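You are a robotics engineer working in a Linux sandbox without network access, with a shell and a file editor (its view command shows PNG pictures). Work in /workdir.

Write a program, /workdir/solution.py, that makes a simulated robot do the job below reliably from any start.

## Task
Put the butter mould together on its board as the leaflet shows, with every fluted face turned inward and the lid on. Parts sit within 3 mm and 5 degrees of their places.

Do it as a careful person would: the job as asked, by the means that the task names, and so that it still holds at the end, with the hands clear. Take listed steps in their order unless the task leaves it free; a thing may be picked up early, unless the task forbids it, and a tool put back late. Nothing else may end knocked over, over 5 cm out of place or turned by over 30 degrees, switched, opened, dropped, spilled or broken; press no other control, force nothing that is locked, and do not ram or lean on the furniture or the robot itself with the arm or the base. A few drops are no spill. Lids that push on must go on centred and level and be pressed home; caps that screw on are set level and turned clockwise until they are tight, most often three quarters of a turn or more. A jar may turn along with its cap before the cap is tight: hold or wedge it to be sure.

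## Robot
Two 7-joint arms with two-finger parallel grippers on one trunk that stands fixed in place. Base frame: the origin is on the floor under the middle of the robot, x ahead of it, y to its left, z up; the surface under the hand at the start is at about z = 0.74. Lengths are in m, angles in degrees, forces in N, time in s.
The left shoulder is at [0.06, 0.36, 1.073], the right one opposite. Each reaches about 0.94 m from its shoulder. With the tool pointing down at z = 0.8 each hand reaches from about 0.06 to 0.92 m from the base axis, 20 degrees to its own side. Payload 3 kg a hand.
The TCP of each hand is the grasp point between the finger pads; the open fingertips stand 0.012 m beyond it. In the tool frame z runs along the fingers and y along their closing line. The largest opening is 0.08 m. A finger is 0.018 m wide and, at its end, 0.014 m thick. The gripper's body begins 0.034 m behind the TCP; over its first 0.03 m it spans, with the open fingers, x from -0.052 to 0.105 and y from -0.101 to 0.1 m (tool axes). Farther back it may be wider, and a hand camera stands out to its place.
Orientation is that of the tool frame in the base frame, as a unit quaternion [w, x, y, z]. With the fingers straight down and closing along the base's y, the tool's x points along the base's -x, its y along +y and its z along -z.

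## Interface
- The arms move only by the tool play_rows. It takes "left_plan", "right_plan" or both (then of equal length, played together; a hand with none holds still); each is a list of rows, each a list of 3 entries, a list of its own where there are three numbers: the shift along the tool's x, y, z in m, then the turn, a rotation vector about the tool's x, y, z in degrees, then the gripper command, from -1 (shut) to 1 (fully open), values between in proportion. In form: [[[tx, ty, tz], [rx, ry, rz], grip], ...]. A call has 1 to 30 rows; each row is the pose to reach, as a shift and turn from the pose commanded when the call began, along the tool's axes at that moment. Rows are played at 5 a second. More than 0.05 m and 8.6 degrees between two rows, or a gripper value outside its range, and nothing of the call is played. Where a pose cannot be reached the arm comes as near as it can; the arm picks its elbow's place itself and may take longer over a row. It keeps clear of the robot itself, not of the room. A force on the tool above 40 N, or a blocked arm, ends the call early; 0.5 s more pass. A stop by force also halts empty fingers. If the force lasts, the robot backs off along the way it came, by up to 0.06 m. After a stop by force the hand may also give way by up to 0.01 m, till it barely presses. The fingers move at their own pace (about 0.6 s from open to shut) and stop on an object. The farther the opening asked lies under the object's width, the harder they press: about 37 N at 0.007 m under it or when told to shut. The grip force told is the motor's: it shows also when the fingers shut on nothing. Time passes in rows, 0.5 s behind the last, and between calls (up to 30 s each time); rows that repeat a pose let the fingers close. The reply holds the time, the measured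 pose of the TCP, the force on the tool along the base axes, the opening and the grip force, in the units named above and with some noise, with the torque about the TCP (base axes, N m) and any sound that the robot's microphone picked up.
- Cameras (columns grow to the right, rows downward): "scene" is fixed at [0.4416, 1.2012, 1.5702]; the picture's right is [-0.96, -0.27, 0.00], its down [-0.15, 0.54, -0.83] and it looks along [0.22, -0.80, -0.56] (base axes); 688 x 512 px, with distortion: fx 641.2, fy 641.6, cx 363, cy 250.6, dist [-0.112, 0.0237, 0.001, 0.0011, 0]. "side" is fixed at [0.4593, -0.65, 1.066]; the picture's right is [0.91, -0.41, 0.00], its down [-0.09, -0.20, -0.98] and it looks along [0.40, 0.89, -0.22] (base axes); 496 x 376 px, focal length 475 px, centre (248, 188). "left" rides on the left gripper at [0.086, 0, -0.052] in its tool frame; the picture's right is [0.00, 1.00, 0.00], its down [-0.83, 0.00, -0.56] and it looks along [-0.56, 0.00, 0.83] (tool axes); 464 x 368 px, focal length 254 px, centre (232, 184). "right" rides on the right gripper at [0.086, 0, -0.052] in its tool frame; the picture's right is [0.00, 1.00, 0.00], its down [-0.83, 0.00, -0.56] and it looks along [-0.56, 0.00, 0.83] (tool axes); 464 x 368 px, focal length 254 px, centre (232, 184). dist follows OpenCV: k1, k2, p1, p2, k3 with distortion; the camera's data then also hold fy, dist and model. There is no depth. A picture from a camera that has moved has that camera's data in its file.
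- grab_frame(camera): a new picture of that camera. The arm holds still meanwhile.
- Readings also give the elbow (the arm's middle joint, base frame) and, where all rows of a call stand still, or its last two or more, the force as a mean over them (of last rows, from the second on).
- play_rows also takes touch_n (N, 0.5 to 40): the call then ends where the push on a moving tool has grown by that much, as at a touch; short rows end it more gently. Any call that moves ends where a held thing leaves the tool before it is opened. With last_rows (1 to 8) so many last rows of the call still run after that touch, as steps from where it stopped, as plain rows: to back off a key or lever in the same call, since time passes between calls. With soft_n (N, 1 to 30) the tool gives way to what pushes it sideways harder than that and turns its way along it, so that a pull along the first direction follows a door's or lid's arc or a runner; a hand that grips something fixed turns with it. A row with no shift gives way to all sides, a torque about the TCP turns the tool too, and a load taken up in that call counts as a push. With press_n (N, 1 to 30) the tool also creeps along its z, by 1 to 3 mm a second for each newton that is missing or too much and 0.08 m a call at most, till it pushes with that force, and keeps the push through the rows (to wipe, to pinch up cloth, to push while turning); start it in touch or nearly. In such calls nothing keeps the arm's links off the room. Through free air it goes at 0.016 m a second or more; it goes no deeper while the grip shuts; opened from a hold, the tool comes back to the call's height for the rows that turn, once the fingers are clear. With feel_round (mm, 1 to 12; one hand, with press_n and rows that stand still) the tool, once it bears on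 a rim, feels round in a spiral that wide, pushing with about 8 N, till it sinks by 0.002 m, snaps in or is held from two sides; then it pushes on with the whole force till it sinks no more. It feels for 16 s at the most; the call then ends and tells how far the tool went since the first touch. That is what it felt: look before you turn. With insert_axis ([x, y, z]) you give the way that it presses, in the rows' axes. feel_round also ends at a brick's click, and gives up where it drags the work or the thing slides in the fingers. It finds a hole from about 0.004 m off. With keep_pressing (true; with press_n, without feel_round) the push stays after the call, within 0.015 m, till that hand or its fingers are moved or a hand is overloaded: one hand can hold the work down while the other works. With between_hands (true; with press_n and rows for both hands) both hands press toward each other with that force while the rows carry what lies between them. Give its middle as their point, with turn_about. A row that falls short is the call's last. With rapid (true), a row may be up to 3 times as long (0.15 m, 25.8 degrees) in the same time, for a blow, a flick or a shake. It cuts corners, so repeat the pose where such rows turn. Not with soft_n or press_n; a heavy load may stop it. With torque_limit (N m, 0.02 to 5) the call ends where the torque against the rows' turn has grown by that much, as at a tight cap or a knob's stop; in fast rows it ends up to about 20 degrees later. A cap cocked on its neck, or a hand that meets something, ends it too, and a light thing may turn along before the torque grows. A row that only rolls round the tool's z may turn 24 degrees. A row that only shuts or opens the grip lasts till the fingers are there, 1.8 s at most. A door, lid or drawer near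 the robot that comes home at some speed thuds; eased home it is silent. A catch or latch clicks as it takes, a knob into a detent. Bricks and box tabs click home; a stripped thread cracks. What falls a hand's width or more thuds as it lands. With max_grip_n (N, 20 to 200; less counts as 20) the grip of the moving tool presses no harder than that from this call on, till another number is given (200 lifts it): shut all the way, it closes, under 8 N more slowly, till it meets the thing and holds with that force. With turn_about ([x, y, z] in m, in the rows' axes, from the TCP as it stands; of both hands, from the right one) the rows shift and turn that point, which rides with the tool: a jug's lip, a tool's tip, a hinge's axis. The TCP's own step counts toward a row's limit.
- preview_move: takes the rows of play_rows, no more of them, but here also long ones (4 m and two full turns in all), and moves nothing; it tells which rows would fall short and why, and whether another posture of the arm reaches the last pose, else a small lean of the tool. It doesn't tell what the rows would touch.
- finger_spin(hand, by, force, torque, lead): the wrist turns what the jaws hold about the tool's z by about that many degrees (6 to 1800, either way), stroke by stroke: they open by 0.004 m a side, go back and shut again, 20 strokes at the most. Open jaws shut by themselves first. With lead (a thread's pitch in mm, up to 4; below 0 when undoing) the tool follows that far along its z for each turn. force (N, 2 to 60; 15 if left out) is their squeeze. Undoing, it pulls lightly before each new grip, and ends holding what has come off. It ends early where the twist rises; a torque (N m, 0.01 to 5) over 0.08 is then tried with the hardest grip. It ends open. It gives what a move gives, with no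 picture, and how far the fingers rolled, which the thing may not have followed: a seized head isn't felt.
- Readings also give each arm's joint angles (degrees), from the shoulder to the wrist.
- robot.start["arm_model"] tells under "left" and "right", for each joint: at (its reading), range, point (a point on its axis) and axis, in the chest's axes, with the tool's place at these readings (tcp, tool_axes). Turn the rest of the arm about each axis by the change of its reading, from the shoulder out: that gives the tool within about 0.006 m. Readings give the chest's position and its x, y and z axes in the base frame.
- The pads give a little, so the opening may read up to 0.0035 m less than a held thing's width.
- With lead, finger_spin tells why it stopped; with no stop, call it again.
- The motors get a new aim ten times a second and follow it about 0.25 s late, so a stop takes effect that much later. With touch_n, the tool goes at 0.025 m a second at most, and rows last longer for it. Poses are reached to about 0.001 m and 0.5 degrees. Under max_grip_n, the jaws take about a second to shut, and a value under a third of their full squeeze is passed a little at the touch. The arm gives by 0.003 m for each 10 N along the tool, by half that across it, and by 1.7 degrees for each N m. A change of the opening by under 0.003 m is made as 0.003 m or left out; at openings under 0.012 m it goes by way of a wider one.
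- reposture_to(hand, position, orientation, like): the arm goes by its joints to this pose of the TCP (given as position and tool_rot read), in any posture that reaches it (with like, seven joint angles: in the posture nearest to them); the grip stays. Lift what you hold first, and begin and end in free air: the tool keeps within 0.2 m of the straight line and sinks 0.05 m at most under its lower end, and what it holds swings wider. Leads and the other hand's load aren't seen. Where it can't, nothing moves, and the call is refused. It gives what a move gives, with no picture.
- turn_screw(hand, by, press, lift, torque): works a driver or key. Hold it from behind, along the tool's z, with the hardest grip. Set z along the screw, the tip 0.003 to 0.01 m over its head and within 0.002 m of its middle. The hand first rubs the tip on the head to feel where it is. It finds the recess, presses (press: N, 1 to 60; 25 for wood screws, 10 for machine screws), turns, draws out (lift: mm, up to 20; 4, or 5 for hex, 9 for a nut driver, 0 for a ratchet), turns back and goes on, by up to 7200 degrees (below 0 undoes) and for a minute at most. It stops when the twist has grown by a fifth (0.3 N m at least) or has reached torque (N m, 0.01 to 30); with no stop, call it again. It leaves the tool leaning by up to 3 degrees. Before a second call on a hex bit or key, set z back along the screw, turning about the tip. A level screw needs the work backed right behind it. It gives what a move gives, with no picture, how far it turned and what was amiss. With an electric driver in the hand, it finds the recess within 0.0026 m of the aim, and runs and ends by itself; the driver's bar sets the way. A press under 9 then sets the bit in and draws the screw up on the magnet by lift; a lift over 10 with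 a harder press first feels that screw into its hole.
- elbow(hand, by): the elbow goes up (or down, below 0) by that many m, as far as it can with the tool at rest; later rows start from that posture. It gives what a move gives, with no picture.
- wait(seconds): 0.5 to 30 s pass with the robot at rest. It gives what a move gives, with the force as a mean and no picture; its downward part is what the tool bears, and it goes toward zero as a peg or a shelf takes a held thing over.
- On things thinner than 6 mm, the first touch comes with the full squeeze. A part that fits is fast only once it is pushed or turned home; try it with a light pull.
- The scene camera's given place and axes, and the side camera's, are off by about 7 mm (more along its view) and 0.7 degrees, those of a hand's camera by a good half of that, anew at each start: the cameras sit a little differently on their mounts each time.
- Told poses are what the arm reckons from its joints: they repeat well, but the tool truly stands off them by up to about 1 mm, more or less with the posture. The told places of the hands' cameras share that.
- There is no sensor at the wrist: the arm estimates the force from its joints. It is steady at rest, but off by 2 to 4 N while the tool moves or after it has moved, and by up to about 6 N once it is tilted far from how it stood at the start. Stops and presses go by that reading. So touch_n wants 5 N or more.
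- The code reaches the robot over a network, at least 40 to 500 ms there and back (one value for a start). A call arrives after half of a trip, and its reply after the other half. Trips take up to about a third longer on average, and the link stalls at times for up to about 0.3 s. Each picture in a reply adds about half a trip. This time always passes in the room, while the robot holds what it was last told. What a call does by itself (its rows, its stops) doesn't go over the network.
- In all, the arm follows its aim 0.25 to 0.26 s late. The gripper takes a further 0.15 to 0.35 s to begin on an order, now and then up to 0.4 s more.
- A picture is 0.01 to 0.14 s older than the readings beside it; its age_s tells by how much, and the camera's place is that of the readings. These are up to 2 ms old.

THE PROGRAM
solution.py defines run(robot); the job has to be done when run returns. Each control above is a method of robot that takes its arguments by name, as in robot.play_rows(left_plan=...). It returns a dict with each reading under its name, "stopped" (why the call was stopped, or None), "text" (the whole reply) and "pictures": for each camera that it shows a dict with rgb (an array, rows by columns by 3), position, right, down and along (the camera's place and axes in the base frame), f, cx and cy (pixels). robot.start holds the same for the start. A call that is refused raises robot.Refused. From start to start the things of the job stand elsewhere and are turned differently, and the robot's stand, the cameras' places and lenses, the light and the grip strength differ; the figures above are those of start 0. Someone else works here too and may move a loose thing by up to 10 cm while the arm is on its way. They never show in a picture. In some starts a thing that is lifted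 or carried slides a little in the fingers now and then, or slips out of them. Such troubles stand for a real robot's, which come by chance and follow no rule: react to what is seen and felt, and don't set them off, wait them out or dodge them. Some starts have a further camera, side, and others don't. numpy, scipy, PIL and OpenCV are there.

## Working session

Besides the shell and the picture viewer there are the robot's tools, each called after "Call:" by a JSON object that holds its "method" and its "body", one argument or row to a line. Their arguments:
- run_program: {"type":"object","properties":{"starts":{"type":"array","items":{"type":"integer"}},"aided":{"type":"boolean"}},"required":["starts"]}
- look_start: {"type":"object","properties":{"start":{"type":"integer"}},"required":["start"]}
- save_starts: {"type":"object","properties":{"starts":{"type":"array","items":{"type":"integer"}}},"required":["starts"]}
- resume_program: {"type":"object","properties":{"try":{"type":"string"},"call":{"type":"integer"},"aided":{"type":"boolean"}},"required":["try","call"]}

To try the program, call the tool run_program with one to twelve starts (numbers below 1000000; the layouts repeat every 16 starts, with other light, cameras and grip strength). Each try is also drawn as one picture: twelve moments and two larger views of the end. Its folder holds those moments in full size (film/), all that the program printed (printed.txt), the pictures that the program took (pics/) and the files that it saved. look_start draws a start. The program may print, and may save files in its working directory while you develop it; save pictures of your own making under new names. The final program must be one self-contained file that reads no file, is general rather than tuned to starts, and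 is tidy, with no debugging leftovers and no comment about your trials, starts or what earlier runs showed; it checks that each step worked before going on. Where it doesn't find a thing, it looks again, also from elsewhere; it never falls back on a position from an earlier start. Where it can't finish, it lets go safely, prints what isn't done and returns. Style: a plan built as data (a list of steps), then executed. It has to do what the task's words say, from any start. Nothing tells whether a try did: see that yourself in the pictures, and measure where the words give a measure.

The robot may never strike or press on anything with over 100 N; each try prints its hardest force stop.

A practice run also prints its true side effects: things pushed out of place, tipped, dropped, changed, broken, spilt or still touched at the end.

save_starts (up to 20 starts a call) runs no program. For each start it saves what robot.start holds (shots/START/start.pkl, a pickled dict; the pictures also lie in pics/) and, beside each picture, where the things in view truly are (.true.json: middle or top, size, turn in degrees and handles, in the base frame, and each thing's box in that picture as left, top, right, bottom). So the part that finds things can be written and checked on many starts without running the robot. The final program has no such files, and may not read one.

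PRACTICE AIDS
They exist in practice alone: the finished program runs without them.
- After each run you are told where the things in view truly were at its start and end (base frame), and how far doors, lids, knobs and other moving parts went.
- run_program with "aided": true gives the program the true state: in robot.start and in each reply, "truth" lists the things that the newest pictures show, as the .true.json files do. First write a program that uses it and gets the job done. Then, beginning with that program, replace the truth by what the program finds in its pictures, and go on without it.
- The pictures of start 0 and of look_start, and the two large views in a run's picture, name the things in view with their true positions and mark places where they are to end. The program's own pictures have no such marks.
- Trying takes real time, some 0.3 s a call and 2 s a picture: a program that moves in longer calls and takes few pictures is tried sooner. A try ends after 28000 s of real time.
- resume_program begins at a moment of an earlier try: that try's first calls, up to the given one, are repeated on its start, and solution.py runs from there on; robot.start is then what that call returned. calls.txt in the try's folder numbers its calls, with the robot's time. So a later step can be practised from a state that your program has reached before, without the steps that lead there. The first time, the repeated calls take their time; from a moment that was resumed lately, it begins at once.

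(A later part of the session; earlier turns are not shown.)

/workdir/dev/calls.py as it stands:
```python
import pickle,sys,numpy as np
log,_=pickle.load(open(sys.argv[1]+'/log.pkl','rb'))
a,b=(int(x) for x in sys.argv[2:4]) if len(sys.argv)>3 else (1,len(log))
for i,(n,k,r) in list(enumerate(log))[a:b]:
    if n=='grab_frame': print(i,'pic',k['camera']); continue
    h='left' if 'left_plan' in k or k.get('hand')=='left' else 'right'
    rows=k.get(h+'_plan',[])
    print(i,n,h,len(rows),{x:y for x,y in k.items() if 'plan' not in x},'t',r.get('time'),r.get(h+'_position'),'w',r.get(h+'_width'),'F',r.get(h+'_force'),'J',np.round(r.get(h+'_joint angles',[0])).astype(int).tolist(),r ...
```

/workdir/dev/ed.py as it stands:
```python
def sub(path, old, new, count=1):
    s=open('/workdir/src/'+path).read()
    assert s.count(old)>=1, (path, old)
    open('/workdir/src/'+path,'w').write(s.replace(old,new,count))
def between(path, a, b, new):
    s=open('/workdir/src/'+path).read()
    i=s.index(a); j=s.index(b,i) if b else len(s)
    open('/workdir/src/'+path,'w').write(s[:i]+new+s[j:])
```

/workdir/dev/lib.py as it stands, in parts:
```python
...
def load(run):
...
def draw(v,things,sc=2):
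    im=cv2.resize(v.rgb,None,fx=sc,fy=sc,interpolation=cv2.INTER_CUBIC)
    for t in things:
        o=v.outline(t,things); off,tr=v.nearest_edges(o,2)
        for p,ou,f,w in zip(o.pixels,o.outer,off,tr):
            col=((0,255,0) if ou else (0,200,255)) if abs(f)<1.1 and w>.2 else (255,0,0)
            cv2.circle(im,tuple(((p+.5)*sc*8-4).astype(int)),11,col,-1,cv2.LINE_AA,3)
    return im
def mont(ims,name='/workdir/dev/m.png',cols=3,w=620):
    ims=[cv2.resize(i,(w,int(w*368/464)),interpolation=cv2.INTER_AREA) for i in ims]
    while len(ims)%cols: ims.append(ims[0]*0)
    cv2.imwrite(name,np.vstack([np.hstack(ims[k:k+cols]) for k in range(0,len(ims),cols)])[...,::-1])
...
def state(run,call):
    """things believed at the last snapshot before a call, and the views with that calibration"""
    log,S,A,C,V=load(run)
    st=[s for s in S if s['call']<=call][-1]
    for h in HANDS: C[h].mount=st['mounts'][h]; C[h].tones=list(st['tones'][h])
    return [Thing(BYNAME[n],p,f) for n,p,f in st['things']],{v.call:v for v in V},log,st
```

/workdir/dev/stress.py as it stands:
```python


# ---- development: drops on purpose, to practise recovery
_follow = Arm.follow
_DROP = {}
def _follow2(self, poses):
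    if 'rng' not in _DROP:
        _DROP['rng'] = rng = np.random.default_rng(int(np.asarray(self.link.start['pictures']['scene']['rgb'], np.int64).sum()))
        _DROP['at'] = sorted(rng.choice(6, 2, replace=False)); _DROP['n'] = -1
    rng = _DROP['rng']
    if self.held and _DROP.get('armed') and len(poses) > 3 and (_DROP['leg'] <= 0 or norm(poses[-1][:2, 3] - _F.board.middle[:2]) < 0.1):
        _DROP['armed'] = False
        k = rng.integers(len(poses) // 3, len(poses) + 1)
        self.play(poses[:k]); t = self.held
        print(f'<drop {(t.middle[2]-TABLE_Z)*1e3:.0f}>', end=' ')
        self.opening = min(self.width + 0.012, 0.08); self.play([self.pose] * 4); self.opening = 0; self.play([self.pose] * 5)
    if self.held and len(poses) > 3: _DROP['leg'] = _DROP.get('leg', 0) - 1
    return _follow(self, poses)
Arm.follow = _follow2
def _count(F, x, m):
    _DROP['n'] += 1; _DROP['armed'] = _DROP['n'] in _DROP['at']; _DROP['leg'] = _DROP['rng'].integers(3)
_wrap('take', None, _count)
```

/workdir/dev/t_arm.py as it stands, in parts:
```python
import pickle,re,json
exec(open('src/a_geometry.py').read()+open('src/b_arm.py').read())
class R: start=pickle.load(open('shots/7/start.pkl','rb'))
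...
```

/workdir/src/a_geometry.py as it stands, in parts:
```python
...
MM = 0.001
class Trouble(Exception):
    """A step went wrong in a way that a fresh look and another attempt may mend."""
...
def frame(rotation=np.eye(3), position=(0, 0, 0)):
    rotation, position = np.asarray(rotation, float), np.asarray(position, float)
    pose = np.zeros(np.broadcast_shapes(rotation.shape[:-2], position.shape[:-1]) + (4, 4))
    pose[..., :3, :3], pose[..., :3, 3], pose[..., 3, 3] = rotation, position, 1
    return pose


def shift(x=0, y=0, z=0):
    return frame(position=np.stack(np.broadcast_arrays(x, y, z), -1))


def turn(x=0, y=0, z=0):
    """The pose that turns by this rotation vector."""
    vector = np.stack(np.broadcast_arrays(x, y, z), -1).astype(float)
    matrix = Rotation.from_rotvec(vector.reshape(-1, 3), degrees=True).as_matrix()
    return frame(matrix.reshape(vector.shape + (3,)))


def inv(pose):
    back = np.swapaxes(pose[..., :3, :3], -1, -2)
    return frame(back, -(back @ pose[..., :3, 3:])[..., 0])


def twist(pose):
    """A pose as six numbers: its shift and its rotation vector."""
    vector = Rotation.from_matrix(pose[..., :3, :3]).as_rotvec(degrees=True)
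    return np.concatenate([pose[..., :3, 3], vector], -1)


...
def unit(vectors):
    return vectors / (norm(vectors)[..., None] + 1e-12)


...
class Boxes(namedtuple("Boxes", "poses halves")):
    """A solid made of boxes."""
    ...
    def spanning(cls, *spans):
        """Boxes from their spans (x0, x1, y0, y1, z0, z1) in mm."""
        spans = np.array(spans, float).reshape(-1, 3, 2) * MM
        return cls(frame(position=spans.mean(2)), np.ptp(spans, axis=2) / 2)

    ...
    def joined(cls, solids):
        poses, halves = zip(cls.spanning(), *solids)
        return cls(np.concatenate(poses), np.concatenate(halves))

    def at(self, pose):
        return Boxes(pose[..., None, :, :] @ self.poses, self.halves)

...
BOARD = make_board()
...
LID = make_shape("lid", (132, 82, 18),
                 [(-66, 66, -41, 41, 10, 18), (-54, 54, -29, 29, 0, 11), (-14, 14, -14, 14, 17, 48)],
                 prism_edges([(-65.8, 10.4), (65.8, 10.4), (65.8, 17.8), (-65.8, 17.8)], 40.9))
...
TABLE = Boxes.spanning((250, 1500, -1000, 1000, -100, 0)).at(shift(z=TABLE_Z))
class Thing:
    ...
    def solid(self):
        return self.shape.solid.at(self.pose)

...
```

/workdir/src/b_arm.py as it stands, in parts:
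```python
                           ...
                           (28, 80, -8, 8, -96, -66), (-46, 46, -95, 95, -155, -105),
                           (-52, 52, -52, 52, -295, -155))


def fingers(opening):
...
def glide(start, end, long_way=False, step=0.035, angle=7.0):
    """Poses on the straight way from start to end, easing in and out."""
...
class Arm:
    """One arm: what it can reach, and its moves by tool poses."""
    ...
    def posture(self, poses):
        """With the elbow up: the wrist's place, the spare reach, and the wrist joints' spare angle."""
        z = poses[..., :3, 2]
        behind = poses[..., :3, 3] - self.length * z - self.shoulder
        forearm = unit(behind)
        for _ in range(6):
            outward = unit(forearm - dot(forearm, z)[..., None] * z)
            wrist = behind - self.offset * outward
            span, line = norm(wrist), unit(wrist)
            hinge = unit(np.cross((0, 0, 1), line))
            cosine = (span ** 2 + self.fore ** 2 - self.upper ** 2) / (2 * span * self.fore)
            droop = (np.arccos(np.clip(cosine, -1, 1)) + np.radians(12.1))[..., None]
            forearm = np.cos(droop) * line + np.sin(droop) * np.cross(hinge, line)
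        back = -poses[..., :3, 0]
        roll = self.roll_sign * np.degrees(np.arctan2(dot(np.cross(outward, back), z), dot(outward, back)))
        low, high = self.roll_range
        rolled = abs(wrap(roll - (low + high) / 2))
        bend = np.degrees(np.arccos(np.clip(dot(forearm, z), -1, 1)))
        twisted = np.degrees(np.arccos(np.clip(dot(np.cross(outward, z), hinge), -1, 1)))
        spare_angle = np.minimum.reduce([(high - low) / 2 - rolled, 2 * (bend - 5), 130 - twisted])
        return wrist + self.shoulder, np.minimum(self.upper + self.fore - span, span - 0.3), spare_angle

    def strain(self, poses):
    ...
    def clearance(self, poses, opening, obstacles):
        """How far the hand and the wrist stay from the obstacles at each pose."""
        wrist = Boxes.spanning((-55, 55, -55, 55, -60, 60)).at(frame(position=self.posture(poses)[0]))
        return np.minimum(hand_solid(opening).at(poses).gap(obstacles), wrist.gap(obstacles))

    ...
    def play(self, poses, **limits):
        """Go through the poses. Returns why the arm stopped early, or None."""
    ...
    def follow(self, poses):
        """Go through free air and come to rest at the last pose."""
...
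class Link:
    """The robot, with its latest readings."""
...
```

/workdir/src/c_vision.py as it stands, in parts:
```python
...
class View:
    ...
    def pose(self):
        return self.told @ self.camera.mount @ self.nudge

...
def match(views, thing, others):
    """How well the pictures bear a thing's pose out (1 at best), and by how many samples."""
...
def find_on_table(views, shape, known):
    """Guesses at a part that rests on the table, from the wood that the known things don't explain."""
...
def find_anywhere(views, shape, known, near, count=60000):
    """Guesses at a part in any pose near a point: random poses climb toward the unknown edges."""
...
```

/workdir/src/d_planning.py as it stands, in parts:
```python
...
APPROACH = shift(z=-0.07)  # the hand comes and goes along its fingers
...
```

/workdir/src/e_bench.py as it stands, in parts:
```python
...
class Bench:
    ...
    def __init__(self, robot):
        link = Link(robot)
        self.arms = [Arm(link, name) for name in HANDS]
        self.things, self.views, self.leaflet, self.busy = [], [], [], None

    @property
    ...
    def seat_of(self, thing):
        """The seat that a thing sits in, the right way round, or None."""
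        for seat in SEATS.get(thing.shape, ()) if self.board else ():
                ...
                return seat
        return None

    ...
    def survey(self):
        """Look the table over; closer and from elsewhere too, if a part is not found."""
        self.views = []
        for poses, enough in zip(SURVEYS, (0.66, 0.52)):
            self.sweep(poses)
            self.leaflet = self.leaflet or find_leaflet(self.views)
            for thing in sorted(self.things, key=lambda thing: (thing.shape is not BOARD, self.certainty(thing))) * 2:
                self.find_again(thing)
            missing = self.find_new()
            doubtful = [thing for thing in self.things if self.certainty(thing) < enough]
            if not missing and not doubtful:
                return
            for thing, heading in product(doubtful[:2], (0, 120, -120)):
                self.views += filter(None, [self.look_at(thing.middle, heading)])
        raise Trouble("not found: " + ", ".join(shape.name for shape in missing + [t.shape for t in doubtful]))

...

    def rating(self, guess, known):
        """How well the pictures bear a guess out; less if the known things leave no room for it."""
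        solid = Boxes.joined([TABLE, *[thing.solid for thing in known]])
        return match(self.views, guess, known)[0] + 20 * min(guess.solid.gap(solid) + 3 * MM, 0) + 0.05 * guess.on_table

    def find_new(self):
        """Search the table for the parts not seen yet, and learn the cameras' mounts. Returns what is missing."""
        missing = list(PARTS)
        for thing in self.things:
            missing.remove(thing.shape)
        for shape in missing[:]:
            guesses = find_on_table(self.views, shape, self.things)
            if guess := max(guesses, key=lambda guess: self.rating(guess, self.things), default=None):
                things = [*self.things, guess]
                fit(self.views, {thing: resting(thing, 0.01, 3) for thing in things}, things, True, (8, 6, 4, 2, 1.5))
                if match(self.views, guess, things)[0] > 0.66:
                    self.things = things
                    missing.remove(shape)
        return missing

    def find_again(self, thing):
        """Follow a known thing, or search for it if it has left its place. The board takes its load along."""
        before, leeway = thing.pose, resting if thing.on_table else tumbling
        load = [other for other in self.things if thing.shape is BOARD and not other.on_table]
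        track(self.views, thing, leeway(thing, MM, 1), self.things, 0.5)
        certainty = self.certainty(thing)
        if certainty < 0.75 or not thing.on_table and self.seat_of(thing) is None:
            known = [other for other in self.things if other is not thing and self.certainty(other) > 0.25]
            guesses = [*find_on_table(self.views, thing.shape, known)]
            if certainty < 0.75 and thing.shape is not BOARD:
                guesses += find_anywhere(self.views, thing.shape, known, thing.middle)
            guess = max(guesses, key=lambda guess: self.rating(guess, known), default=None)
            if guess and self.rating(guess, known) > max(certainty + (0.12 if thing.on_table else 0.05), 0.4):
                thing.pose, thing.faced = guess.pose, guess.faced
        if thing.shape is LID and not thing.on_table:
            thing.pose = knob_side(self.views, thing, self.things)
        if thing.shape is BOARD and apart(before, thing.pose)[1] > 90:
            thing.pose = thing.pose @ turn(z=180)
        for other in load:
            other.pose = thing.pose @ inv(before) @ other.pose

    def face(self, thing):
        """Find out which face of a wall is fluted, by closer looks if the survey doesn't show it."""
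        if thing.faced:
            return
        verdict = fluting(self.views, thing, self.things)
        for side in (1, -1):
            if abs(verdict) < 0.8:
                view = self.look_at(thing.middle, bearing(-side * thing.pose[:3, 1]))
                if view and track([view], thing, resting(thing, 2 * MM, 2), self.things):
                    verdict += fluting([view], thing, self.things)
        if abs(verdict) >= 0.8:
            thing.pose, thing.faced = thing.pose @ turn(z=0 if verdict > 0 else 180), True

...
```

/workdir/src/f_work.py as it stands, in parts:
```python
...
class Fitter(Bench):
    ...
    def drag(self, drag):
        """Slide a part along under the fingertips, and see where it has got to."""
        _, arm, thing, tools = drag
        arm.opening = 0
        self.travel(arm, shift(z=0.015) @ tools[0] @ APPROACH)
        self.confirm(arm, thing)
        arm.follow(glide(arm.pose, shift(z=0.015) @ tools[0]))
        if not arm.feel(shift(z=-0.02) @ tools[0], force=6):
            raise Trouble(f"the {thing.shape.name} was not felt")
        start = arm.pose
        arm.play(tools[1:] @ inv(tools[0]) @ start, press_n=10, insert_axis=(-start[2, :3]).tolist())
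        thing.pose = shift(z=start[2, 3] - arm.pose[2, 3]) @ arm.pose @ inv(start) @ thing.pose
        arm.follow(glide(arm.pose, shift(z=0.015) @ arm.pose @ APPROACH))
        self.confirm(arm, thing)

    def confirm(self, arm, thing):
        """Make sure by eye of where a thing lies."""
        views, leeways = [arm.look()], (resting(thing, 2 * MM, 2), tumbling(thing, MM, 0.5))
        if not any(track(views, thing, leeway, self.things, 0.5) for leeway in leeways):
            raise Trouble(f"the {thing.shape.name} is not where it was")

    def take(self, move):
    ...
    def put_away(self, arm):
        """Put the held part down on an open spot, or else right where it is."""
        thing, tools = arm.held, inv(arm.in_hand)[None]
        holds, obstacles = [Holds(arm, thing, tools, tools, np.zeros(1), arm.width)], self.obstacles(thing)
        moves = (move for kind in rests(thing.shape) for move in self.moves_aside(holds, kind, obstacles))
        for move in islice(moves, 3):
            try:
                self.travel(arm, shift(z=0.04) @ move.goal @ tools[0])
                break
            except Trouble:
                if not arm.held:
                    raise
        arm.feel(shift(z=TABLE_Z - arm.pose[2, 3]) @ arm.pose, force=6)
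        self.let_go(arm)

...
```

```bash
cd /workdir; python3 dev/calls.py runs/021_start73 24 80 | cut -c1-190
```

```text
24 play_rows right 6 {} t 77.8 [0.6829, -0.0787, 0.8111] w 0.0116 F [-0.9, -2.1, 0.0] J [18, 44, 10, 92, -22, 47, -66]  
25 pic right
26 play_rows right 11 {} t 81.5 [0.6636, 0.0615, 0.8121] w 0.0116 F [0.4, 0.8, 0.4] J [24, 53, 16, 80, -30, 50, -88]  
27 play_rows right 4 {} t 83.4 [0.6637, 0.0615, 0.8121] w 0.0236 F [0.4, 0.7, 1.1] J [24, 53, 16, 79, -30, 50, -88]  
28 play_rows right 5 {} t 85.5 [0.6637, 0.0615, 0.8121] w 0.0112 F [0.4, 0.8, 1.0] J [24, 53, 16, 80, -30, 50, -88]  
29 play_rows right 11 {} t 88.7 [0.5543, -0.0029, 0.815] w 0.0112 F [2.1, 1.1, -2.1] J [19, 34, 18, 115, -35, 34, -87]  
30 play_rows right 17 {'touch_n': 6} t 90.0 [0.5549, -0.0019, 0.8121] w 0.0112 F [1.1, 0.6, -0.2] J [19, 34, 18, 114, -35, 33, -87] stopped in row 3 (right hand): the force on the tool chang
31 play_rows right 16 {'touch_n': 6} t 91.2 [0.5541, -0.0025, 0.812] w 0.0112 F [2.5, 0.8, -0.2] J [19, 34, 17, 115, -36, 33, -86] stopped in row 2 (right hand): the force on the tool change
32 play_rows right 4 {} t 93.1 [0.5537, -0.0037, 0.8121] w 0.0232 F [0.7, 0.4, -0.7] J [19, 34, 17, 115, -36, 34, -86]  
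33 play_rows right 5 {} t 94.9 [0.5432, 0.0025, 0.8813] w 0.0232 F [0.5, -0.2, -0.2] J [17, 25, 22, 117, -30, 39, -90]  
34 play_rows right 22 {} t 100.6 [0.7017, -0.4191, 1.0393] w 0.0798 F [1.1, -1.0, 0.5] J [-2, 26, 0, 86, -10, 80, -40]  
35 play_rows right 2 {} t 101.7 [0.6997, -0.4199, 1.0404] w 0.0798 F [1.2, -1.4, 1.0] J [-2, 25, 0, 87, -10, 79, -39]  
36 pic right
37 play_rows right 19 {} t 106.6 [0.7896, -0.2497, 1.0404] w 0.0798 F [0.6, -1.8, -0.1] J [1, 35, 14, 74, -19, 69, -102]  
38 pic right
39 play_rows right 22 {} t 112.0 [0.6683, -0.0908, 1.0398] w 0.0798 F [1.8, -1.1, 1.5] J [19, 31, 5, 77, 2, 85, 15]  
40 play_rows right 4 {} t 113.5 [0.6602, -0.0805, 1.0395] w 0.0798 F [1.6, -0.6, 1.1] J [20, 31, 4, 77, 4, 86, 23]  
41 pic right
42 play_rows right 20 {} t 118.6 [0.6202, -0.5803, 1.052] w 0.0798 F [0.4, 1.4, 1.0] J [-9, 10, -13, 108, 2, 62, -23]  
43 play_rows left 13 {} t 122.0 [0.6999, 0.42, 1.0404] w 0.08 F [0.0, 2.0, -0.2] J [1, 25, -4, 87, -8, 79, -41]  
44 pic left
45 play_rows left 19 {} t 126.8 [0.7901, 0.2502, 1.039] w 0.08 F [0.1, -0.2, 0.4] J [3, 35, 10, 74, -17, 69, -103]  
46 pic left
47 play_rows left 22 {} t 132.4 [0.6688, 0.0907, 1.0392] w 0.08 F [-0.4, 0.4, -1.2] J [21, 31, 2, 77, 4, 85, 14]  
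48 play_rows left 4 {} t 133.9 [0.6598, 0.0796, 1.0408] w 0.08 F [1.7, 1.4, -2.3] J [22, 31, 1, 77, 5, 86, 22]  
49 pic left
50 play_rows left 14 {} t 158.5 [0.3981, 0.007, 0.8983] w 0.08 F [0.3, 0.6, 0.0] J [35, 6, 11, 140, -3, 34, 28]  
51 pic left
52 play_rows left 22 {} t 164.0 [0.4171, -0.0041, 0.8979] w 0.08 F [1.2, 0.7, -0.7] J [21, 10, 24, 135, -7, 36, -106]  
53 play_rows left 12 {} t 167.1 [0.4265, -0.0089, 0.8977] w 0.08 F [0.8, 1.2, -2.4] J [17, 13, 28, 132, -10, 38, -168]  
54 pic left
55 play_rows left 17 {} t 171.6 [0.4267, 0.0114, 0.8979] w 0.08 F [-0.5, -0.2, -0.8] J [23, 10, 20, 136, -4, 35, -94]  
56 pic left
57 play_rows left 18 {} t 176.3 [0.6, 0.4005, 1.0395] w 0.08 F [0.5, -1.8, -1.5] J [-1, 2, -2, 121, -5, 60, -60]  
58 pic left
59 play_rows left 19 {} t 181.2 [0.7399, 0.1198, 1.039] w 0.08 F [1.7, 0.7, -1.4] J [10, 32, 14, 79, -12, 67, -124]  
60 pic left
61 play_rows left 22 {} t 186.6 [0.5902, 0.0085, 1.0391] w 0.08 F [-0.6, 0.1, 1.3] J [32, 22, 2, 91, 1, 75, 4]  
62 play_rows left 4 {} t 188.1 [0.5801, 0.0002, 1.0403] w 0.08 F [1.5, 1.4, 0.0] J [33, 22, 1, 91, 2, 77, 14]  
63 pic left
64 play_rows left 22 {} t 193.6 [0.6199, 0.5799, 1.0509] w 0.08 F [0.7, -1.2, -0.5] J [0, 11, -22, 109, 4, 61, -25]  
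65 play_rows right 15 {} t 197.4 [0.5998, -0.3997, 1.04] w 0.0798 F [-0.1, -0.8, 1.4] J [0, 2, -3, 121, -5, 60, -60]  
66 pic right
67 play_rows right 19 {} t 202.3 [0.7403, -0.1198, 1.0402] w 0.0798 F [1.8, -1.6, 0.3] J [10, 32, 14, 80, -12, 67, -124]  
68 pic right
69 play_rows right 22 {} t 207.7 [0.5896, -0.0076, 1.0396] w 0.0798 F [1.2, -1.5, -0.2] J [32, 22, 1, 91, 2, 76, 4]  
70 play_rows right 4 {} t 209.2 [0.5805, -0.0001, 1.0404] w 0.0798 F [1.3, -1.0, 0.1] J [34, 22, 0, 91, 2, 76, 13]  
71 pic right
72 play_rows right 22 {} t 243.5 [0.722, -0.5256, 0.9004] w 0.0798 F [0.8, 2.6, 1.5] J [6, 36, -23, 95, 17, 52, 46]  
73 pic right
74 play_rows right 22 {} t 249.1 [0.7203, -0.5557, 0.9003] w 0.0798 F [1.0, 0.8, 1.6] J [-17, 35, 1, 94, 0, 51, -78]  
75 play_rows right 4 {} t 250.7 [0.7197, -0.5571, 0.9004] w 0.0798 F [0.9, 0.0, 0.0] J [-19, 35, 3, 94, -1, 51, -86]  
76 pic right
77 play_rows right 19 {} t 260.1 [0.753, -0.5153, 0.8831] w 0.0418 F [0.2, -1.6, -0.4] J [0, 64, -15, 46, -9, 95, -20]  
78 pic right
79 play_rows right 19 {'touch_n': 10} t 265.0 [0.7253, -0.5428, 0.8242] w 0.0418 F [3.2, 1.0, 1.5] J [-1, 61, -15, 61, -10, 83, -20]  
```

```bash
cd /workdir; python3 dev/calls.py runs/021_start79 126 150 | cut -c1-260
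```

```text
126 play_rows right 4 {} t 364.8 [0.5107, -0.1495, 0.8076] w 0.0653 F [-0.6, -0.9, 0.7] J [-20, 56, 46, 97, -16, 89, -145]  
127 play_rows right 5 {} t 366.4 [0.5648, -0.1491, 0.853] w 0.0653 F [-2.0, -1.4, 0.4] J [-16, 58, 46, 82, -16, 100, -146]  
128 play_rows right 22 {} t 377.1 [0.5133, -0.2091, 0.8803] w 0.0423 F [0.4, -0.4, 0.5] J [-61, 34, 66, 138, 28, 40, -130]  
129 play_rows right 8 {} t 379.4 [0.4994, -0.2252, 0.8564] w 0.0423 F [-1.4, -0.1, 1.2] J [-70, 44, 68, 144, 40, 31, -134]  
130 pic right
131 play_rows right 19 {'touch_n': 10} t 383.9 [0.4984, -0.1642, 0.8219] w 0.0423 F [-1.9, -2.9, 0.9] J [-59, 53, 64, 141, 41, 21, -135]  
132 pic right
133 play_rows right 4 {} t 385.9 [0.4984, -0.1643, 0.822] w 0.0117 F [-2.0, -3.0, 1.1] J [-59, 53, 64, 141, 41, 21, -135]  
134 play_rows right 2 {} t 386.9 [0.4978, -0.1644, 0.8363] w 0.0117 F [-2.3, -0.9, 0.9] J [-60, 51, 66, 142, 42, 22, -134]  
135 play_rows right 22 {} t 392.1 [0.5028, -0.1258, 0.8905] w 0.0117 F [-2.2, -1.0, -0.8] J [0, 10, 27, 139, 3, 29, 14]  
136 play_rows right 22 {} t 397.2 [0.6019, -0.0422, 0.9099] w 0.0117 F [-1.1, -0.2, 0.9] J [6, 24, 26, 118, -42, 34, -40]  
137 play_rows right 5 {} t 398.8 [0.623, -0.0245, 0.8596] w 0.0117 F [-2.0, -2.2, 2.3] J [10, 33, 22, 111, -57, 31, -52]  
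138 pic right
139 play_rows right 13 {} t 402.5 [0.6636, 0.0074, 0.8197] w 0.0117 F [-3.2, -1.7, 1.4] J [15, 44, 20, 99, -71, 33, -83]  
140 pic right
141 play_rows right 5 {} t 404.3 [0.6694, 0.006, 0.8248] w 0.0117 F [-1.1, -0.5, 0.5] J [14, 44, 19, 100, -77, 27, -75] stopped in row 4 (right hand): the arm was blocked (forearm on something outside); the commanded pose is now the measured one 
142 play_rows right 11 {} t 407.1 [0.7516, 0.0983, 0.8193] w 0.0117 F [-1.1, -1.4, 0.1] J [29, 74, 22, 44, -56, 62, -90]  
143 play_rows right 18 {'touch_n': 6} t 409.9 [0.7518, 0.0987, 0.7817] w 0.0117 F [-1.3, -0.4, 0.9] J [31, 80, 21, 37, -56, 61, -91] stopped in row 11 (right hand): the force on the tool changed by as much as was asked; the commanded pose now lies on the row's
144 play_rows right 9 {'touch_n': 6} t 411.0 [0.7523, 0.0984, 0.7816] w 0.0117 F [-1.1, -1.5, -0.1] J [31, 80, 20, 36, -55, 61, -91] stopped in row 2 (right hand): the force on the tool changed by as much as was asked; the commanded pose now lies on the row's 
145 play_rows right 4 {} t 412.8 [0.7512, 0.0982, 0.7815] w 0.0236 F [-1.6, -0.8, -0.1] J [31, 79, 20, 38, -56, 61, -90]  
146 play_rows right 6 {} t 414.7 [0.7216, 0.1152, 0.842] w 0.0236 F [-3.3, 0.7, 0.7] J [30, 66, 21, 54, -56, 62, -85]  
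147 play_rows right 22 {} t 419.7 [0.7057, -0.2932, 0.9925] w 0.0797 F [-1.9, -1.2, -0.8] J [-8, 25, 20, 96, -20, 66, -47]  
148 play_rows right 8 {} t 421.9 [0.7003, -0.4197, 1.04] w 0.0797 F [-3.5, 0.2, -0.2] J [-13, 25, 13, 87, -15, 80, -36]  
149 pic right
```

```bash
cd /workdir; cat > dev/x.py <<'E'
exec(open('/workdir/dev/lib.py').read())
things,V,log,st=state('runs/021_start73',78)
for t in things: print(t.shape.name,twist(t.pose),t.middle)
mont([draw(V[c],things) for c in (25,36,41,49,51,73)],cols=3,w=600)
E
OMP_NUM_THREADS=1 python3 dev/x.py
```

```text
board [  0.568   0.031   0.74    0.     -0.    149.911] [0.568 0.031 0.75 ]
lid [ 0.904  0.343  0.74   0.     0.    25.397] [0.904 0.343 0.749]
long side [ 0.655  0.36   0.74   0.     0.    61.402] [0.655 0.36  0.767]
long side [   0.726   -0.536    0.83    -0.025 -178.689   18.599] [ 0.726 -0.542  0.804]
short end [ 0.923  0.132  0.74   0.    -0.    56.197] [0.923 0.132 0.764]
short end [ 0.765  0.286  0.74   0.     0.    87.27 ] [0.765 0.286 0.764]
```

View /workdir/dev/m.png

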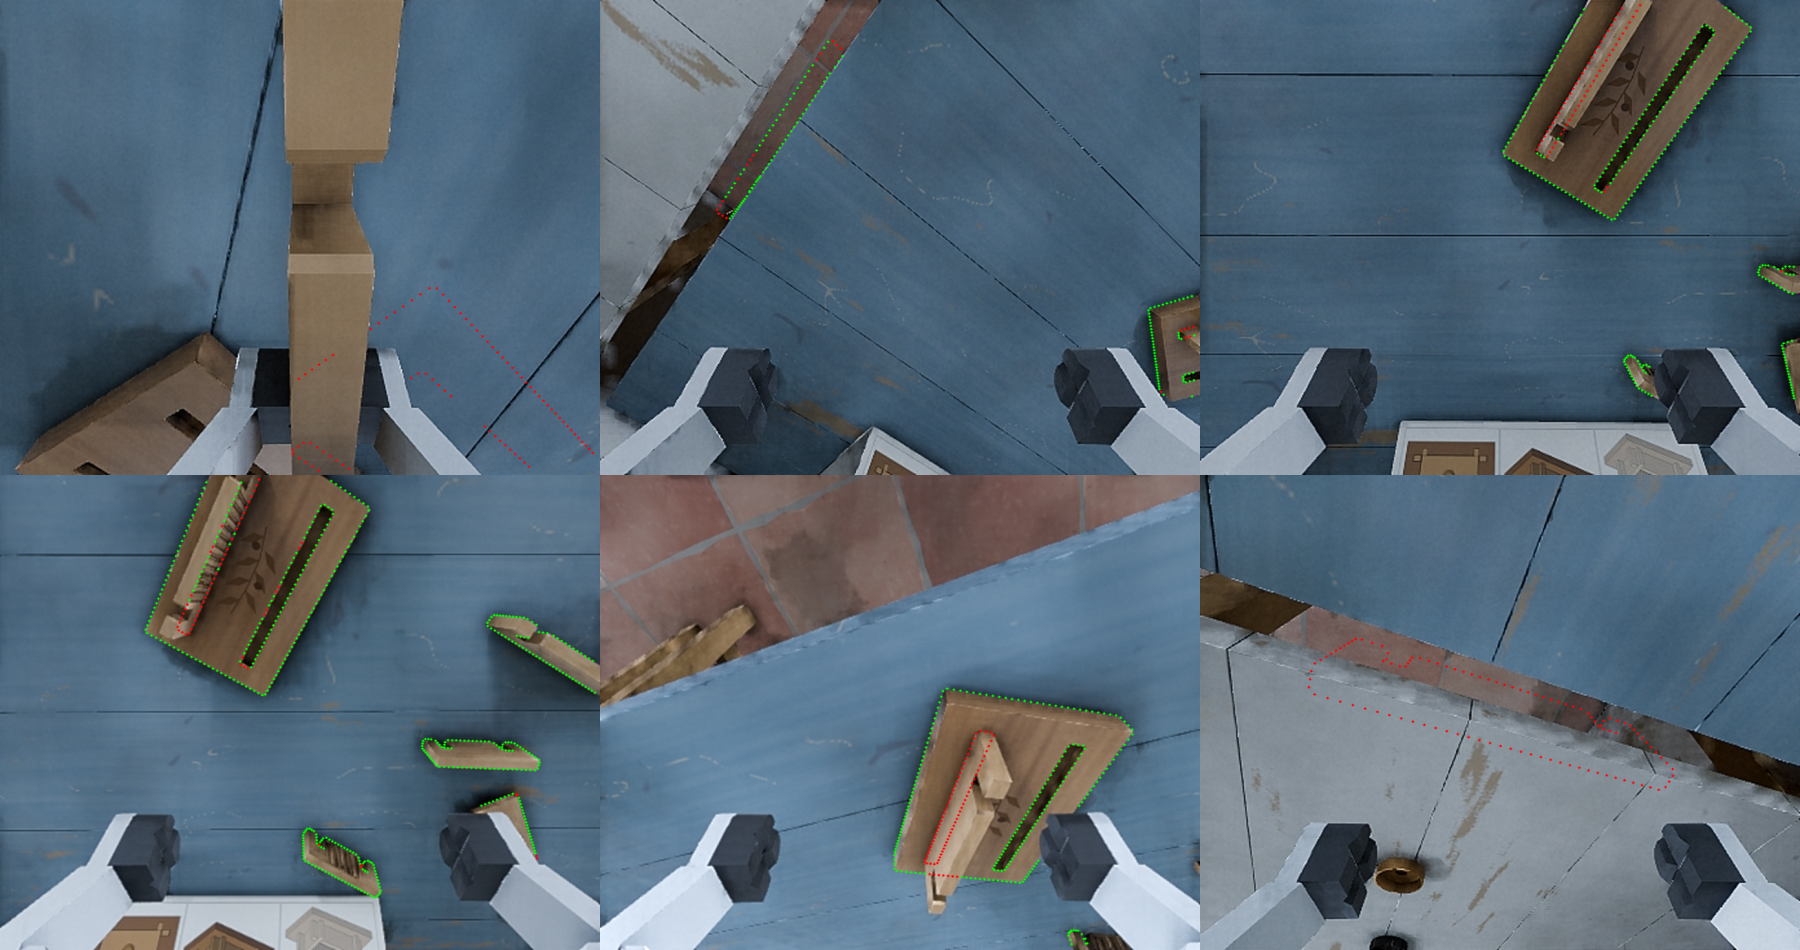

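```bash
cd /workdir; cat > dev/x.py <<'E'
exec(open('/workdir/dev/lib.py').read())
things,V,log,st=state('runs/021_start79',140)
for t in things: print(t.shape.name,twist(t.pose),t.middle)
s=log[0][2]; m=s['arm_model']['right']
def fk(q):
    T=np.eye(4); P=[]
    for p,a,q0,qq in zip(m['point'],m['axis'],m['at'],q):
        P.append((T@[*p,1])[:3]); T=T@shift(*p)@turn(*np.array(a)*(qq-q0))@shift(*-np.array(p))
    P.append((T@[*m['tcp'],1])[:3])
    return np.array(P)+s['chest position']
for c in (139,141):
    r=log[c][2]; print(fk(r['right_joint angles'])[3:], r['right_position'], r['right_elbow'])
    w,x,y,z=r['right_tool_rot']; print(Rotation.from_quat([x,y,z,w]).as_matrix())
print(np.array([a+b for a,b,g in log[141][1]['right_plan']]))
print(log[141][2]['text'])
E
OMP_NUM_THREADS=1 python3 dev/x.py; ls runs/021_start79 runs/021_start79/film
```

```text
board [  0.653  -0.028   0.74    0.      0.    169.175] [ 0.653 -0.028  0.75 ]
lid [ 0.816  0.299  0.74   0.     0.    52.957] [0.816 0.299 0.749]
long side [  0.5    -0.123   0.825  69.282 -69.282  69.282] [ 0.5   -0.15   0.825]
long side [  0.425  -0.038   0.825  22.693  87.907 -22.693] [ 0.449 -0.051  0.825]
short end [  0.891  -0.186   0.74   -0.      0.    127.498] [ 0.891 -0.186  0.764]
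short end [  0.586   0.194   0.74    0.     -0.    165.877] [0.586 0.194 0.764]
[[ 0.32  -0.262  1.245]
 [ 0.556 -0.061  1.004]
 [ 0.556 -0.061  1.004]
 [ 0.615  0.017  0.906]
 [ 0.664  0.007  0.819]] [0.6636, 0.0074, 0.8197] [0.319, -0.2619, 1.2461]
[[ 0.852 -0.186  0.49 ]
 [-0.16  -0.983 -0.094]
 [ 0.499  0.002 -0.867]]
[[ 0.321 -0.269  1.248]
 [ 0.561 -0.08   1.003]
 [ 0.561 -0.08   1.003]
 [ 0.616  0.007  0.909]
 [ 0.67   0.006  0.825]] [0.6694, 0.006, 0.8248] [0.3199, -0.2688, 1.2479]
[[ 0.821 -0.19   0.538]
 [-0.218 -0.976 -0.012]
 [ 0.527 -0.107 -0.843]]
[[-0.     0.001  0.001  1.24   0.316  0.732]
 [-0.001  0.003  0.004  4.347  1.078  2.56 ]
 [-0.002  0.004  0.007  7.464  1.803  4.386]
 [-0.003  0.005  0.009  8.714  2.082  5.115]
 [-0.003  0.005  0.009  8.714  2.082  5.115]]
time: 404.3
left_position: [0.6181, 0.5796, 1.0503]
left_tool_rot: [0.001, -0.002, 1.0, 0.001]
left_force: [0.4, -0.4, 0.2]
left_wrist_torque: [0.18, 0.06, 0.08]
left_width: 0.0796
left_grasp_force: 0.1
left_joint angles: [-45.1, 10.8, 25.1, 109.0, -5.3, 61.2, -17.7]
left_elbow: [0.1781, 0.429, 1.3691]
right_position: [0.6694, 0.006, 0.8248]
right_tool_rot: [-0.025, 0.954, -0.107, 0.279]
right_force: [-1.1, -0.5, 0.5]
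right_wrist_torque: [0.03, -0.11, 0.14]
right_width: 0.0117
right_grasp_force: 31.9
right_joint angles: [13.6, 43.6, 19.0, 100.0, -77.4, 26.9, -74.6]
right_elbow: [0.3199, -0.2688, 1.2479]
right joints allow a turn about the tool's z of: [280.0, -130.0]
the right forearm leant on something, up to 41 N
chest position: [-0.0, 0.0001, 1.073]
chest axes: [[1.0, 0.0, 0.0002], [0.0, 1.0, 0.0], [-0.0002, 0.0, 1.0]]
hardest press of base, trunk or arm so far: 39 N
stops so far: 1
stopped in row 4 (right hand): the arm was blocked (forearm on something outside); the commanded pose is now the measured one
runs/021_start79:
calls.txt
film
film.png
log.pkl
pics
printed.txt
solution.py

runs/021_start79/film:
00_0s.png
01_31s.png
02_75s.png
03_115s.png
04_150s.png
05_220s.png
06_283s.png
07_363s.png
08_451s.png
09_629s.png
10_778s.png
11_911s.png
```

```bash
cd /workdir; cat > dev/x.py <<'E'
exec(open('/workdir/dev/lib.py').read())
things,V,log,st=state('runs/021_start79',140)
s=log[0][2]
class R: start=s
L=Link(R)
for h,c in (('right',141),('right',60),('left',60),('left',100)):
  m=s['arm_model'][h]; A=Arm(L,h); L.readings.update(log[c][2])
  T=np.eye(4); P=[];X=[]
  for p,a,q0,qq in zip(m['point'],m['axis'],m['at'],L.readings[h+'_joint angles']):
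    P.append((T@[*p,1])[:3]+s['chest position']); X.append(T[:3,:3]@a); T=T@shift(*p)@turn(*np.array(a)*(qq-q0))@shift(*-np.array(p))
  w=A.posture(A.pose)[0]; z=A.pose[:3,2]
  out=unit(A.pose[:3,3]-A.length*z-w)
  print(h,'wrist',P[5],w,'axis6',X[5],'cross',np.cross(out,z),'bulge',P[5]-.08*X[5])
E
OMP_NUM_THREADS=1 python3 dev/x.py
```

```text
right wrist [ 0.561 -0.08   1.003] [ 0.559 -0.08   1.001] axis6 [-0.843 -0.048 -0.536] cross [-0.843 -0.023 -0.537] bulge [ 0.629 -0.076  1.046]
right wrist [ 0.561 -0.08   1.003] [ 0.559 -0.08   1.001] axis6 [-0.843 -0.048 -0.536] cross [-0.843 -0.023 -0.537] bulge [ 0.629 -0.076  1.046]
left wrist [0.534 0.552 1.257] [0.536 0.547 1.257] axis6 [-0.306  0.952  0.002] cross [-0.365  0.931  0.001] bulge [0.559 0.476 1.257]
left wrist [0.611 0.335 1.22 ] [0.606 0.317 1.219] axis6 [0.348 0.934 0.084] cross [0.141 0.985 0.104] bulge [0.583 0.261 1.213]
```

View /workdir/runs/021_start79/film/07_363s.png

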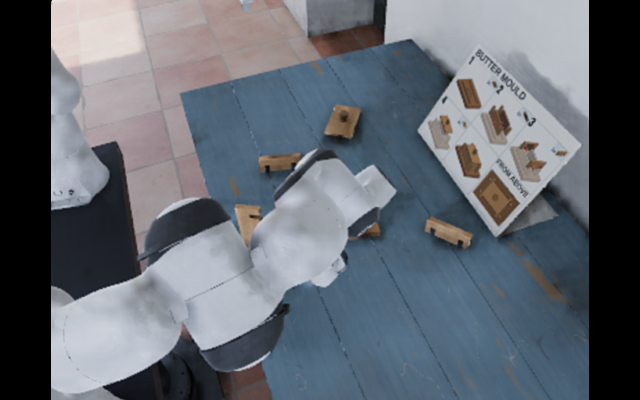

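```bash
cd /workdir; cat dev/ed.py; cat > /tmp/e.py <<'E'
exec(open('/workdir/dev/ed.py').read())
sub('b_arm.py','''                           (-52, 52, -52, 52, -295, -155))
''','''                           (-52, 52, -52, 52, -295, -155))
WRIST = Boxes.spanning((-55, 55, -130, 55, -55, 55))  # the forearm meets it from one side
''')
sub('b_arm.py','''the wrist's place, the spare reach''','''the wrist's pose, the spare reach''')
sub('b_arm.py','''        return wrist + self.shoulder, np.minimum(self.upper + self.fore - span, span - 0.3), spare_angle
''','''        wrist = frame(np.stack([outward, np.cross(z, outward), z], -1), wrist + self.shoulder)
        return wrist, np.minimum(self.upper + self.fore - span, span - 0.3), spare_angle
''')
sub('b_arm.py','''        wrist = Boxes.spanning((-55, 55, -55, 55, -60, 60)).at(frame(position=self.posture(poses)[0]))
''','''        wrist = WRIST.at(self.posture(poses)[0])
''')
sub('e_bench.py','''        self.things, self.views, self.leaflet, self.busy = [], [], [], None
''','''        self.things, self.leaflet, self.busy = [], [], None
        self.views, self.surprises = [], []  # the last survey's pictures, and later ones that belied it
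''')
sub('e_bench.py','''        self.views = []
        for poses''','''        self.views, self.surprises = self.surprises, []
        for poses''')
between('e_bench.py','    def rating(self','    def find_new(self','''    def rating(self, guess, known):
        """How well the pictures bear a guess out; less if it would float, or sink into something."""
        gap = guess.solid.gap(Boxes.joined([TABLE, *[thing.solid for thing in known]]))
        return match(self.views, guess, known)[0] - 20 * max(abs(gap) - 3 * MM, 0) + 0.05 * guess.on_table

''')
between('e_bench.py','        certainty = self.certainty(thing)\n','        if thing.shape is LID and not thing.on_table:','''        known = [other for other in self.things if other is not thing and self.certainty(other) > 0.25]
        astray = not thing.on_table and self.seat_of(thing) is None
        certainty = self.rating(thing, known) if astray else self.certainty(thing)
        if certainty < 0.75 or astray:
            rating, guess = self.search(thing, known, certainty)
            if rating > max(certainty + (0.12 if thing.on_table else 0.05), 0.4):
                thing.pose, thing.faced = guess.pose, guess.faced
''')
sub('e_bench.py','''    def face(self, thing):
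''','''    def search(self, thing, known, certainty):
        """The best rated guess at a thing: on the table, then in any pose near the places that it may be at."""
        def better(best, guesses):
            return max([best, *[(self.rating(guess, known), guess) for guess in guesses]], key=lambda pair: pair[0])

        best = better((0, thing), find_on_table(self.views, thing.shape, known))
        if certainty < 0.75 and thing.shape is not BOARD:
            for lead in (thing, self.board, best[1]):
                best = better(best, find_anywhere(self.views, thing.shape, known, lead.middle))
                if max(best[0], certainty) > 0.6:
                    break
        return best

    def face(self, thing):
''')
sub('f_work.py','''            raise Trouble(f"the {thing.shape.name} is not where it was")
''','''            self.surprises = views
            raise Trouble(f"the {thing.shape.name} is not where it was")
''')
sub('f_work.py','''        arm.follow(glide(arm.pose, shift(z=0.015) @ arm.pose @ APPROACH))
        self.confirm(arm, thing)
''','''        arm.follow(glide(arm.pose, shift(z=0.015) @ arm.pose @ APPROACH))
        if thing.on_table:
            self.confirm(arm, thing)
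        else:
            self.survey()
''')
sub('f_work.py','''        thing, tools = arm.held, inv(arm.in_hand)[None]
''','''        arm.play(glide(arm.pose, shift(z=0.03) @ arm.pose))
        thing, tools = arm.held, inv(arm.in_hand)[None]
''')
E
python3 /tmp/e.py; sed -i 's/self.opening = 0; self.play(\[self.pose\] \* 5)/self.opening = 0; self.play([self.pose] * 5)\n        poses = poses[k - 1:]/' dev/stress.py; grep -n "poses = poses" dev/stress.py; cat dev/t_rec.py; cat dev/mock.py | head -70
```

```text
def sub(path, old, new, count=1):
    s=open('/workdir/src/'+path).read()
    assert s.count(old)>=1, (path, old)
    open('/workdir/src/'+path,'w').write(s.replace(old,new,count))
def between(path, a, b, new):
    s=open('/workdir/src/'+path).read()
    i=s.index(a); j=s.index(b,i) if b else len(s)
    open('/workdir/src/'+path,'w').write(s[:i]+new+s[j:])
17:        poses = poses[k - 1:]
exec(open('/workdir/dev/dd.py').read())
for n in [int(a) for a in sys.argv[1:]]:
    things,V,dbg=drop(n)
    log,_=pickle.load(open(f'/workdir/runs/012_start{n}/log.pkl','rb'))
    class R: start=log[0][2]
    F=Fitter(R); F.things=things; F.leaflet=[Boxes(dbg['furniture'][0][1:],dbg['furniture'][1][1:])]; F.views=V[:int(os.environ.get('NV',6))]
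    t0=time.time(); old=[t.pose for t in things]
    for thing in sorted(F.things, key=lambda thing: (thing.shape is not BOARD, F.certainty(thing)))*2: F.find_again(thing)
    print(n,round(time.time()-t0),[f"{t.shape.name[:5]} {F.certainty(t):.2f}/{apart(p,t.pose)[0]*1e3:.0f}{'S' if F.seat_of(t) is not None else ''}{'' if t.faced else '?'}" for t,p in zip(things,old)])
    def stop(move): raise StopIteration
    def drag(d): print('DRAG',d.arm.name,round(d.cost,1),d.tools[0][:3,3],(d.tools[-1]-d.tools[0])[:3,3],d.tools[0][:3,2],round(time.time()-t0)); d.thing.pose=d.tools[-1]@inv(d.tools[0])@d.thing.pose
    F.take=stop; F.look_at=lambda *a:None; F.drag=drag; t0=time.time()
    try:
        for _ in range(4): F.advance(F.steps_left()[0])
    except StopIteration: print(round(time.time()-t0),'s')
    except Trouble as t: print(t,round(time.time()-t0),'s')
# kinematic mock: planning only
exec(open('/workdir/dev/lib.py').read())
import io,contextlib
LAY=pickle.load(open('/workdir/dev/layouts.pkl','rb'))
class MockRobot:
    class Refused(Exception): pass
    def __init__(s,start): s.start=dict(start); s.r=dict(start); s.F=None; s.calls=0
    def play_rows(s,**k):
        s.calls+=1
        h='left' if 'left_plan' in k else 'right'; rows=k[h+'_plan']; arm=[a for a in s.F.arms if a.name==h][0]
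        P=arm.pose@untwist([r[0]+r[1] for r in rows]); Q=np.concatenate([[arm.pose],P])
        st=twist(inv(Q[:-1])@Q[1:])
        if norm(st[:,:3]).max()>.05 or norm(st[:,3:]).max()>8.6: raise s.Refused('row too long')
        x,y,z,w=Rotation.from_matrix(P[-1,:3,:3]).as_quat()
        o=(rows[-1][2]+1)*.04
        return {h+'_position':P[-1,:3,3].tolist(),h+'_tool_rot':[w,x,y,z],h+'_width':max(o,s.F.w if o==0 else 0),'stopped':None}
Arm.look=lambda self:None
_feel=Arm.feel
class M(Fitter):
    w=0
    def survey(s):
        for arm in sorted(s.arms,key=lambda a:a is not s.busy):
            arm.opening=.08
            for x,y,heading,lean in SURVEYS[0]: s.travel(arm,shift(x,arm.side*y,1.04)@turn(z=arm.side*heading)@POINT_DOWN@turn(y=lean))
    def confirm(s,*a): pass
    def track_held(s,*a): pass
    def track_mould(s,*a): pass
    def face(s,t): t.faced=True
    def take(s,m): s.w=m.width; s.trace.append(f'{m.arm.name[0]}{m.thing.shape.name[:5]}{m.cost:.0f}'); Fitter.take(s,m)
    def drag(s,d):
        s.w=0; s.trace.append('DRAG'); _,arm,t,tools=d; arm.opening=0; s.travel(arm,shift(z=.015)@tools[0]@APPROACH)
        t.pose=tools[-1]@inv(tools[0])@t.pose; arm.play(np.concatenate([glide(arm.pose,tools[-1]),glide(tools[-1],shift(z=.015)@tools[-1]@APPROACH)]))
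    def seat(s,arm,seat,step): t=arm.held; Fitter.seat(s,arm,seat,step); t.pose=s.board.pose@seat
    def put_away(s,arm):
        t=arm.held; arm.feel=lambda *a,**k:arm.play(glide(arm.pose,shift(z=-.04)@arm.pose)); Fitter.put_away(s,arm); del arm.feel
    def inspect(s,t):
        f=bearing(-t.pose[:3,1]); s.look_at(t.middle,f)
def trial(seed,nmoved):
    rng=np.random.default_rng(seed); start,things,leaflet=LAY[seed%16]
    R=MockRobot(start); F=M(R); R.F=F; F.trace=[]; F.leaflet=[Boxes(*l) for l in leaflet]
    F.things=[Thing(BYNAME[n],p.copy(),f) for n,p,f in things]
    for t in F.things:
        if not t.faced: t.pose=t.pose@turn(z=180*rng.integers(2))
    moved=[]
    for t in rng.choice(np.array(F.things,object),nmoved,replace=False):
        for _ in range(50):
            a=rng.uniform(0,6.28); p=shift(*rng.uniform(.04,.1)*np.array([np.cos(a),np.sin(a)]))@t.pose@turn(z=rng.uniform(-10,10))
            if t.shape.solid.at(p).gap(F.clutter(t))>.005 and min(norm(p[:2,3]-arm.shoulder[:2]) for arm in F.arms)<.9: t.pose=p; moved.append((t.shape.name,p[:2,3].round(2).tolist())); break
    out=io.StringIO(); t0=time.time()
    with contextlib.redirect_stdout(out): finish(F)
    lines=out.getvalue().splitlines()
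    if lines or F.steps_left() or len(F.trace)>7: print(seed,'LEFT' if F.steps_left() else 'ok',len(F.steps_left()),moved,*F.trace[:14],sorted(set(lines)),f'{time.time()-t0:.0f}s',flush=True)
    return F
if __name__=='__main__':
    MOST_MOVES=14
    for seed in range(*map(int,sys.argv[1:4])): trial(seed,seed//16%2+1)
    print('done')
```

```bash
cd /workdir; cat dev/mkresume2.py; python3 - <<'E'
import pickle
for r in (73,80,79):
    log,S=pickle.load(open(f'/workdir/runs/021_start{r}/log.pkl','rb')); print(r,[s['call'] for s in S][:14])
E
(OMP_NUM_THREADS=1 timeout 550 python3 dev/mock.py 0 32 1 > /tmp/m1.txt 2>&1 &) ; sleep 1
```

```text
# builds solution.py with the remembered state of a recorded run at a snapshot (development only)
import pickle,sys,glob,numpy as np
log,S=pickle.load(open(f'/workdir/runs/{sys.argv[1]}/log.pkl','rb'))
s=[s for s in S if s['call']<=int(sys.argv[2])][-1]
L=lambda a:np.asarray(a).tolist()
st=dict(things=[(n,L(p),bool(f)) for n,p,f in s['things']],mounts={k:L(v) for k,v in s['mounts'].items()},tones={k:L(v) for k,v in s['tones'].items()},leaf=[L(a) for a in s['leaflet'][0]])
src=''.join(open(f).read() for f in sorted(glob.glob('/workdir/src/[a-z]_*.py')))
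src+=f'''

_ST={st!r}
MOST_MOVES=12
_init=Bench.__init__
def _i(self,robot):
    robot.start.setdefault('arm_model',{log[0][2]['arm_model']!r})
    _init(self,robot)
    names={{s.name:s for s in PARTS}}
    self.things=[Thing(names[s],np.array(p),f) for s,p,f in _ST['things']]
    self.leaflet=[Boxes(*map(np.array,_ST['leaf']))]
    for a in self.arms: a.camera.mount=np.array(_ST['mounts'][a.name]); a.camera.tones=list(_ST['tones'][a.name])
    self.busy=min(self.arms,key=lambda a:abs(a.pose[1,3]))
Bench.__init__=_i
'''+open('/workdir/dev/hook.py').read()
open('/workdir/solution.py','w').write(src); print('call',s['call']-1)
73 [1, 17, 29, 72, 85, 104, 112, 127, 136, 152, 161, 177, 191, 208]
80 [1, 17, 30, 52, 65, 82, 96, 116, 135, 144, 162, 173, 190, 200]
79 [1, 17, 34, 48, 64, 85, 98, 116, 128, 142, 163, 179, 198, 212]
```

```bash
cd /workdir; python3 dev/mkresume2.py 021_start73 33
```

```text
call 28
```

Call:
{"method": "resume_program", "body": {
  "try": "021_start73",
  "call": 33,
  "aided": true
}}

```text
start 73: the program ran to its end; ended at 790 s after 229 calls; force stops 0; side effects: none; picture: runs/022_start73/film.png
truly, at the start (base frame, m): mould board middle [0.682, 0.093, 0.75], turned -38.0 degrees; long mould side middle [0.656, 0.359, 0.767], turned -118.0 degrees; long mould side middle [0.694, -0.139, 0.767], turned 90.0 degrees; short mould end middle [0.924, 0.132, 0.764], turned -124.0 degrees; short mould end middle [0.765, 0.286, 0.764], turned 88.0 degrees; mould lid middle [0.905, 0.343, 0.764], turned -154.0 degrees
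truly, at the end (base frame, m): mould board middle [0.567, 0.032, 0.75], turned -30.0 degrees; long mould side middle [0.585, 0.063, 0.781], turned -30.0 degrees; long mould side middle [0.549, 0.001, 0.781], turned 150.0 degrees; short mould end middle [0.62, 0.001, 0.784], turned -120.0 degrees; short mould end middle [0.514, 0.063, 0.784], turned 60.0 degrees; mould lid middle [0.568, 0.032, 0.822], turned -30.0 degrees; seal middle [0.71, -0.83, 0.747], turned -90.0 degrees
[37]R:long/up~10@31/27 Looking again: the fingers closed to 0 mm on the long side.
[67]R:long/up~20@34/27 Looking again: the long side is not where it was.
[111]L:long/up@41/0 [126]L:long/up/0 [142]L:short/up/0 [162]L:short/up/14 [182]L:lid/up/2 Looking again: the lid is not where it was.
[206]L:lid/up/1 
RESULT OK [1. 0.]
```

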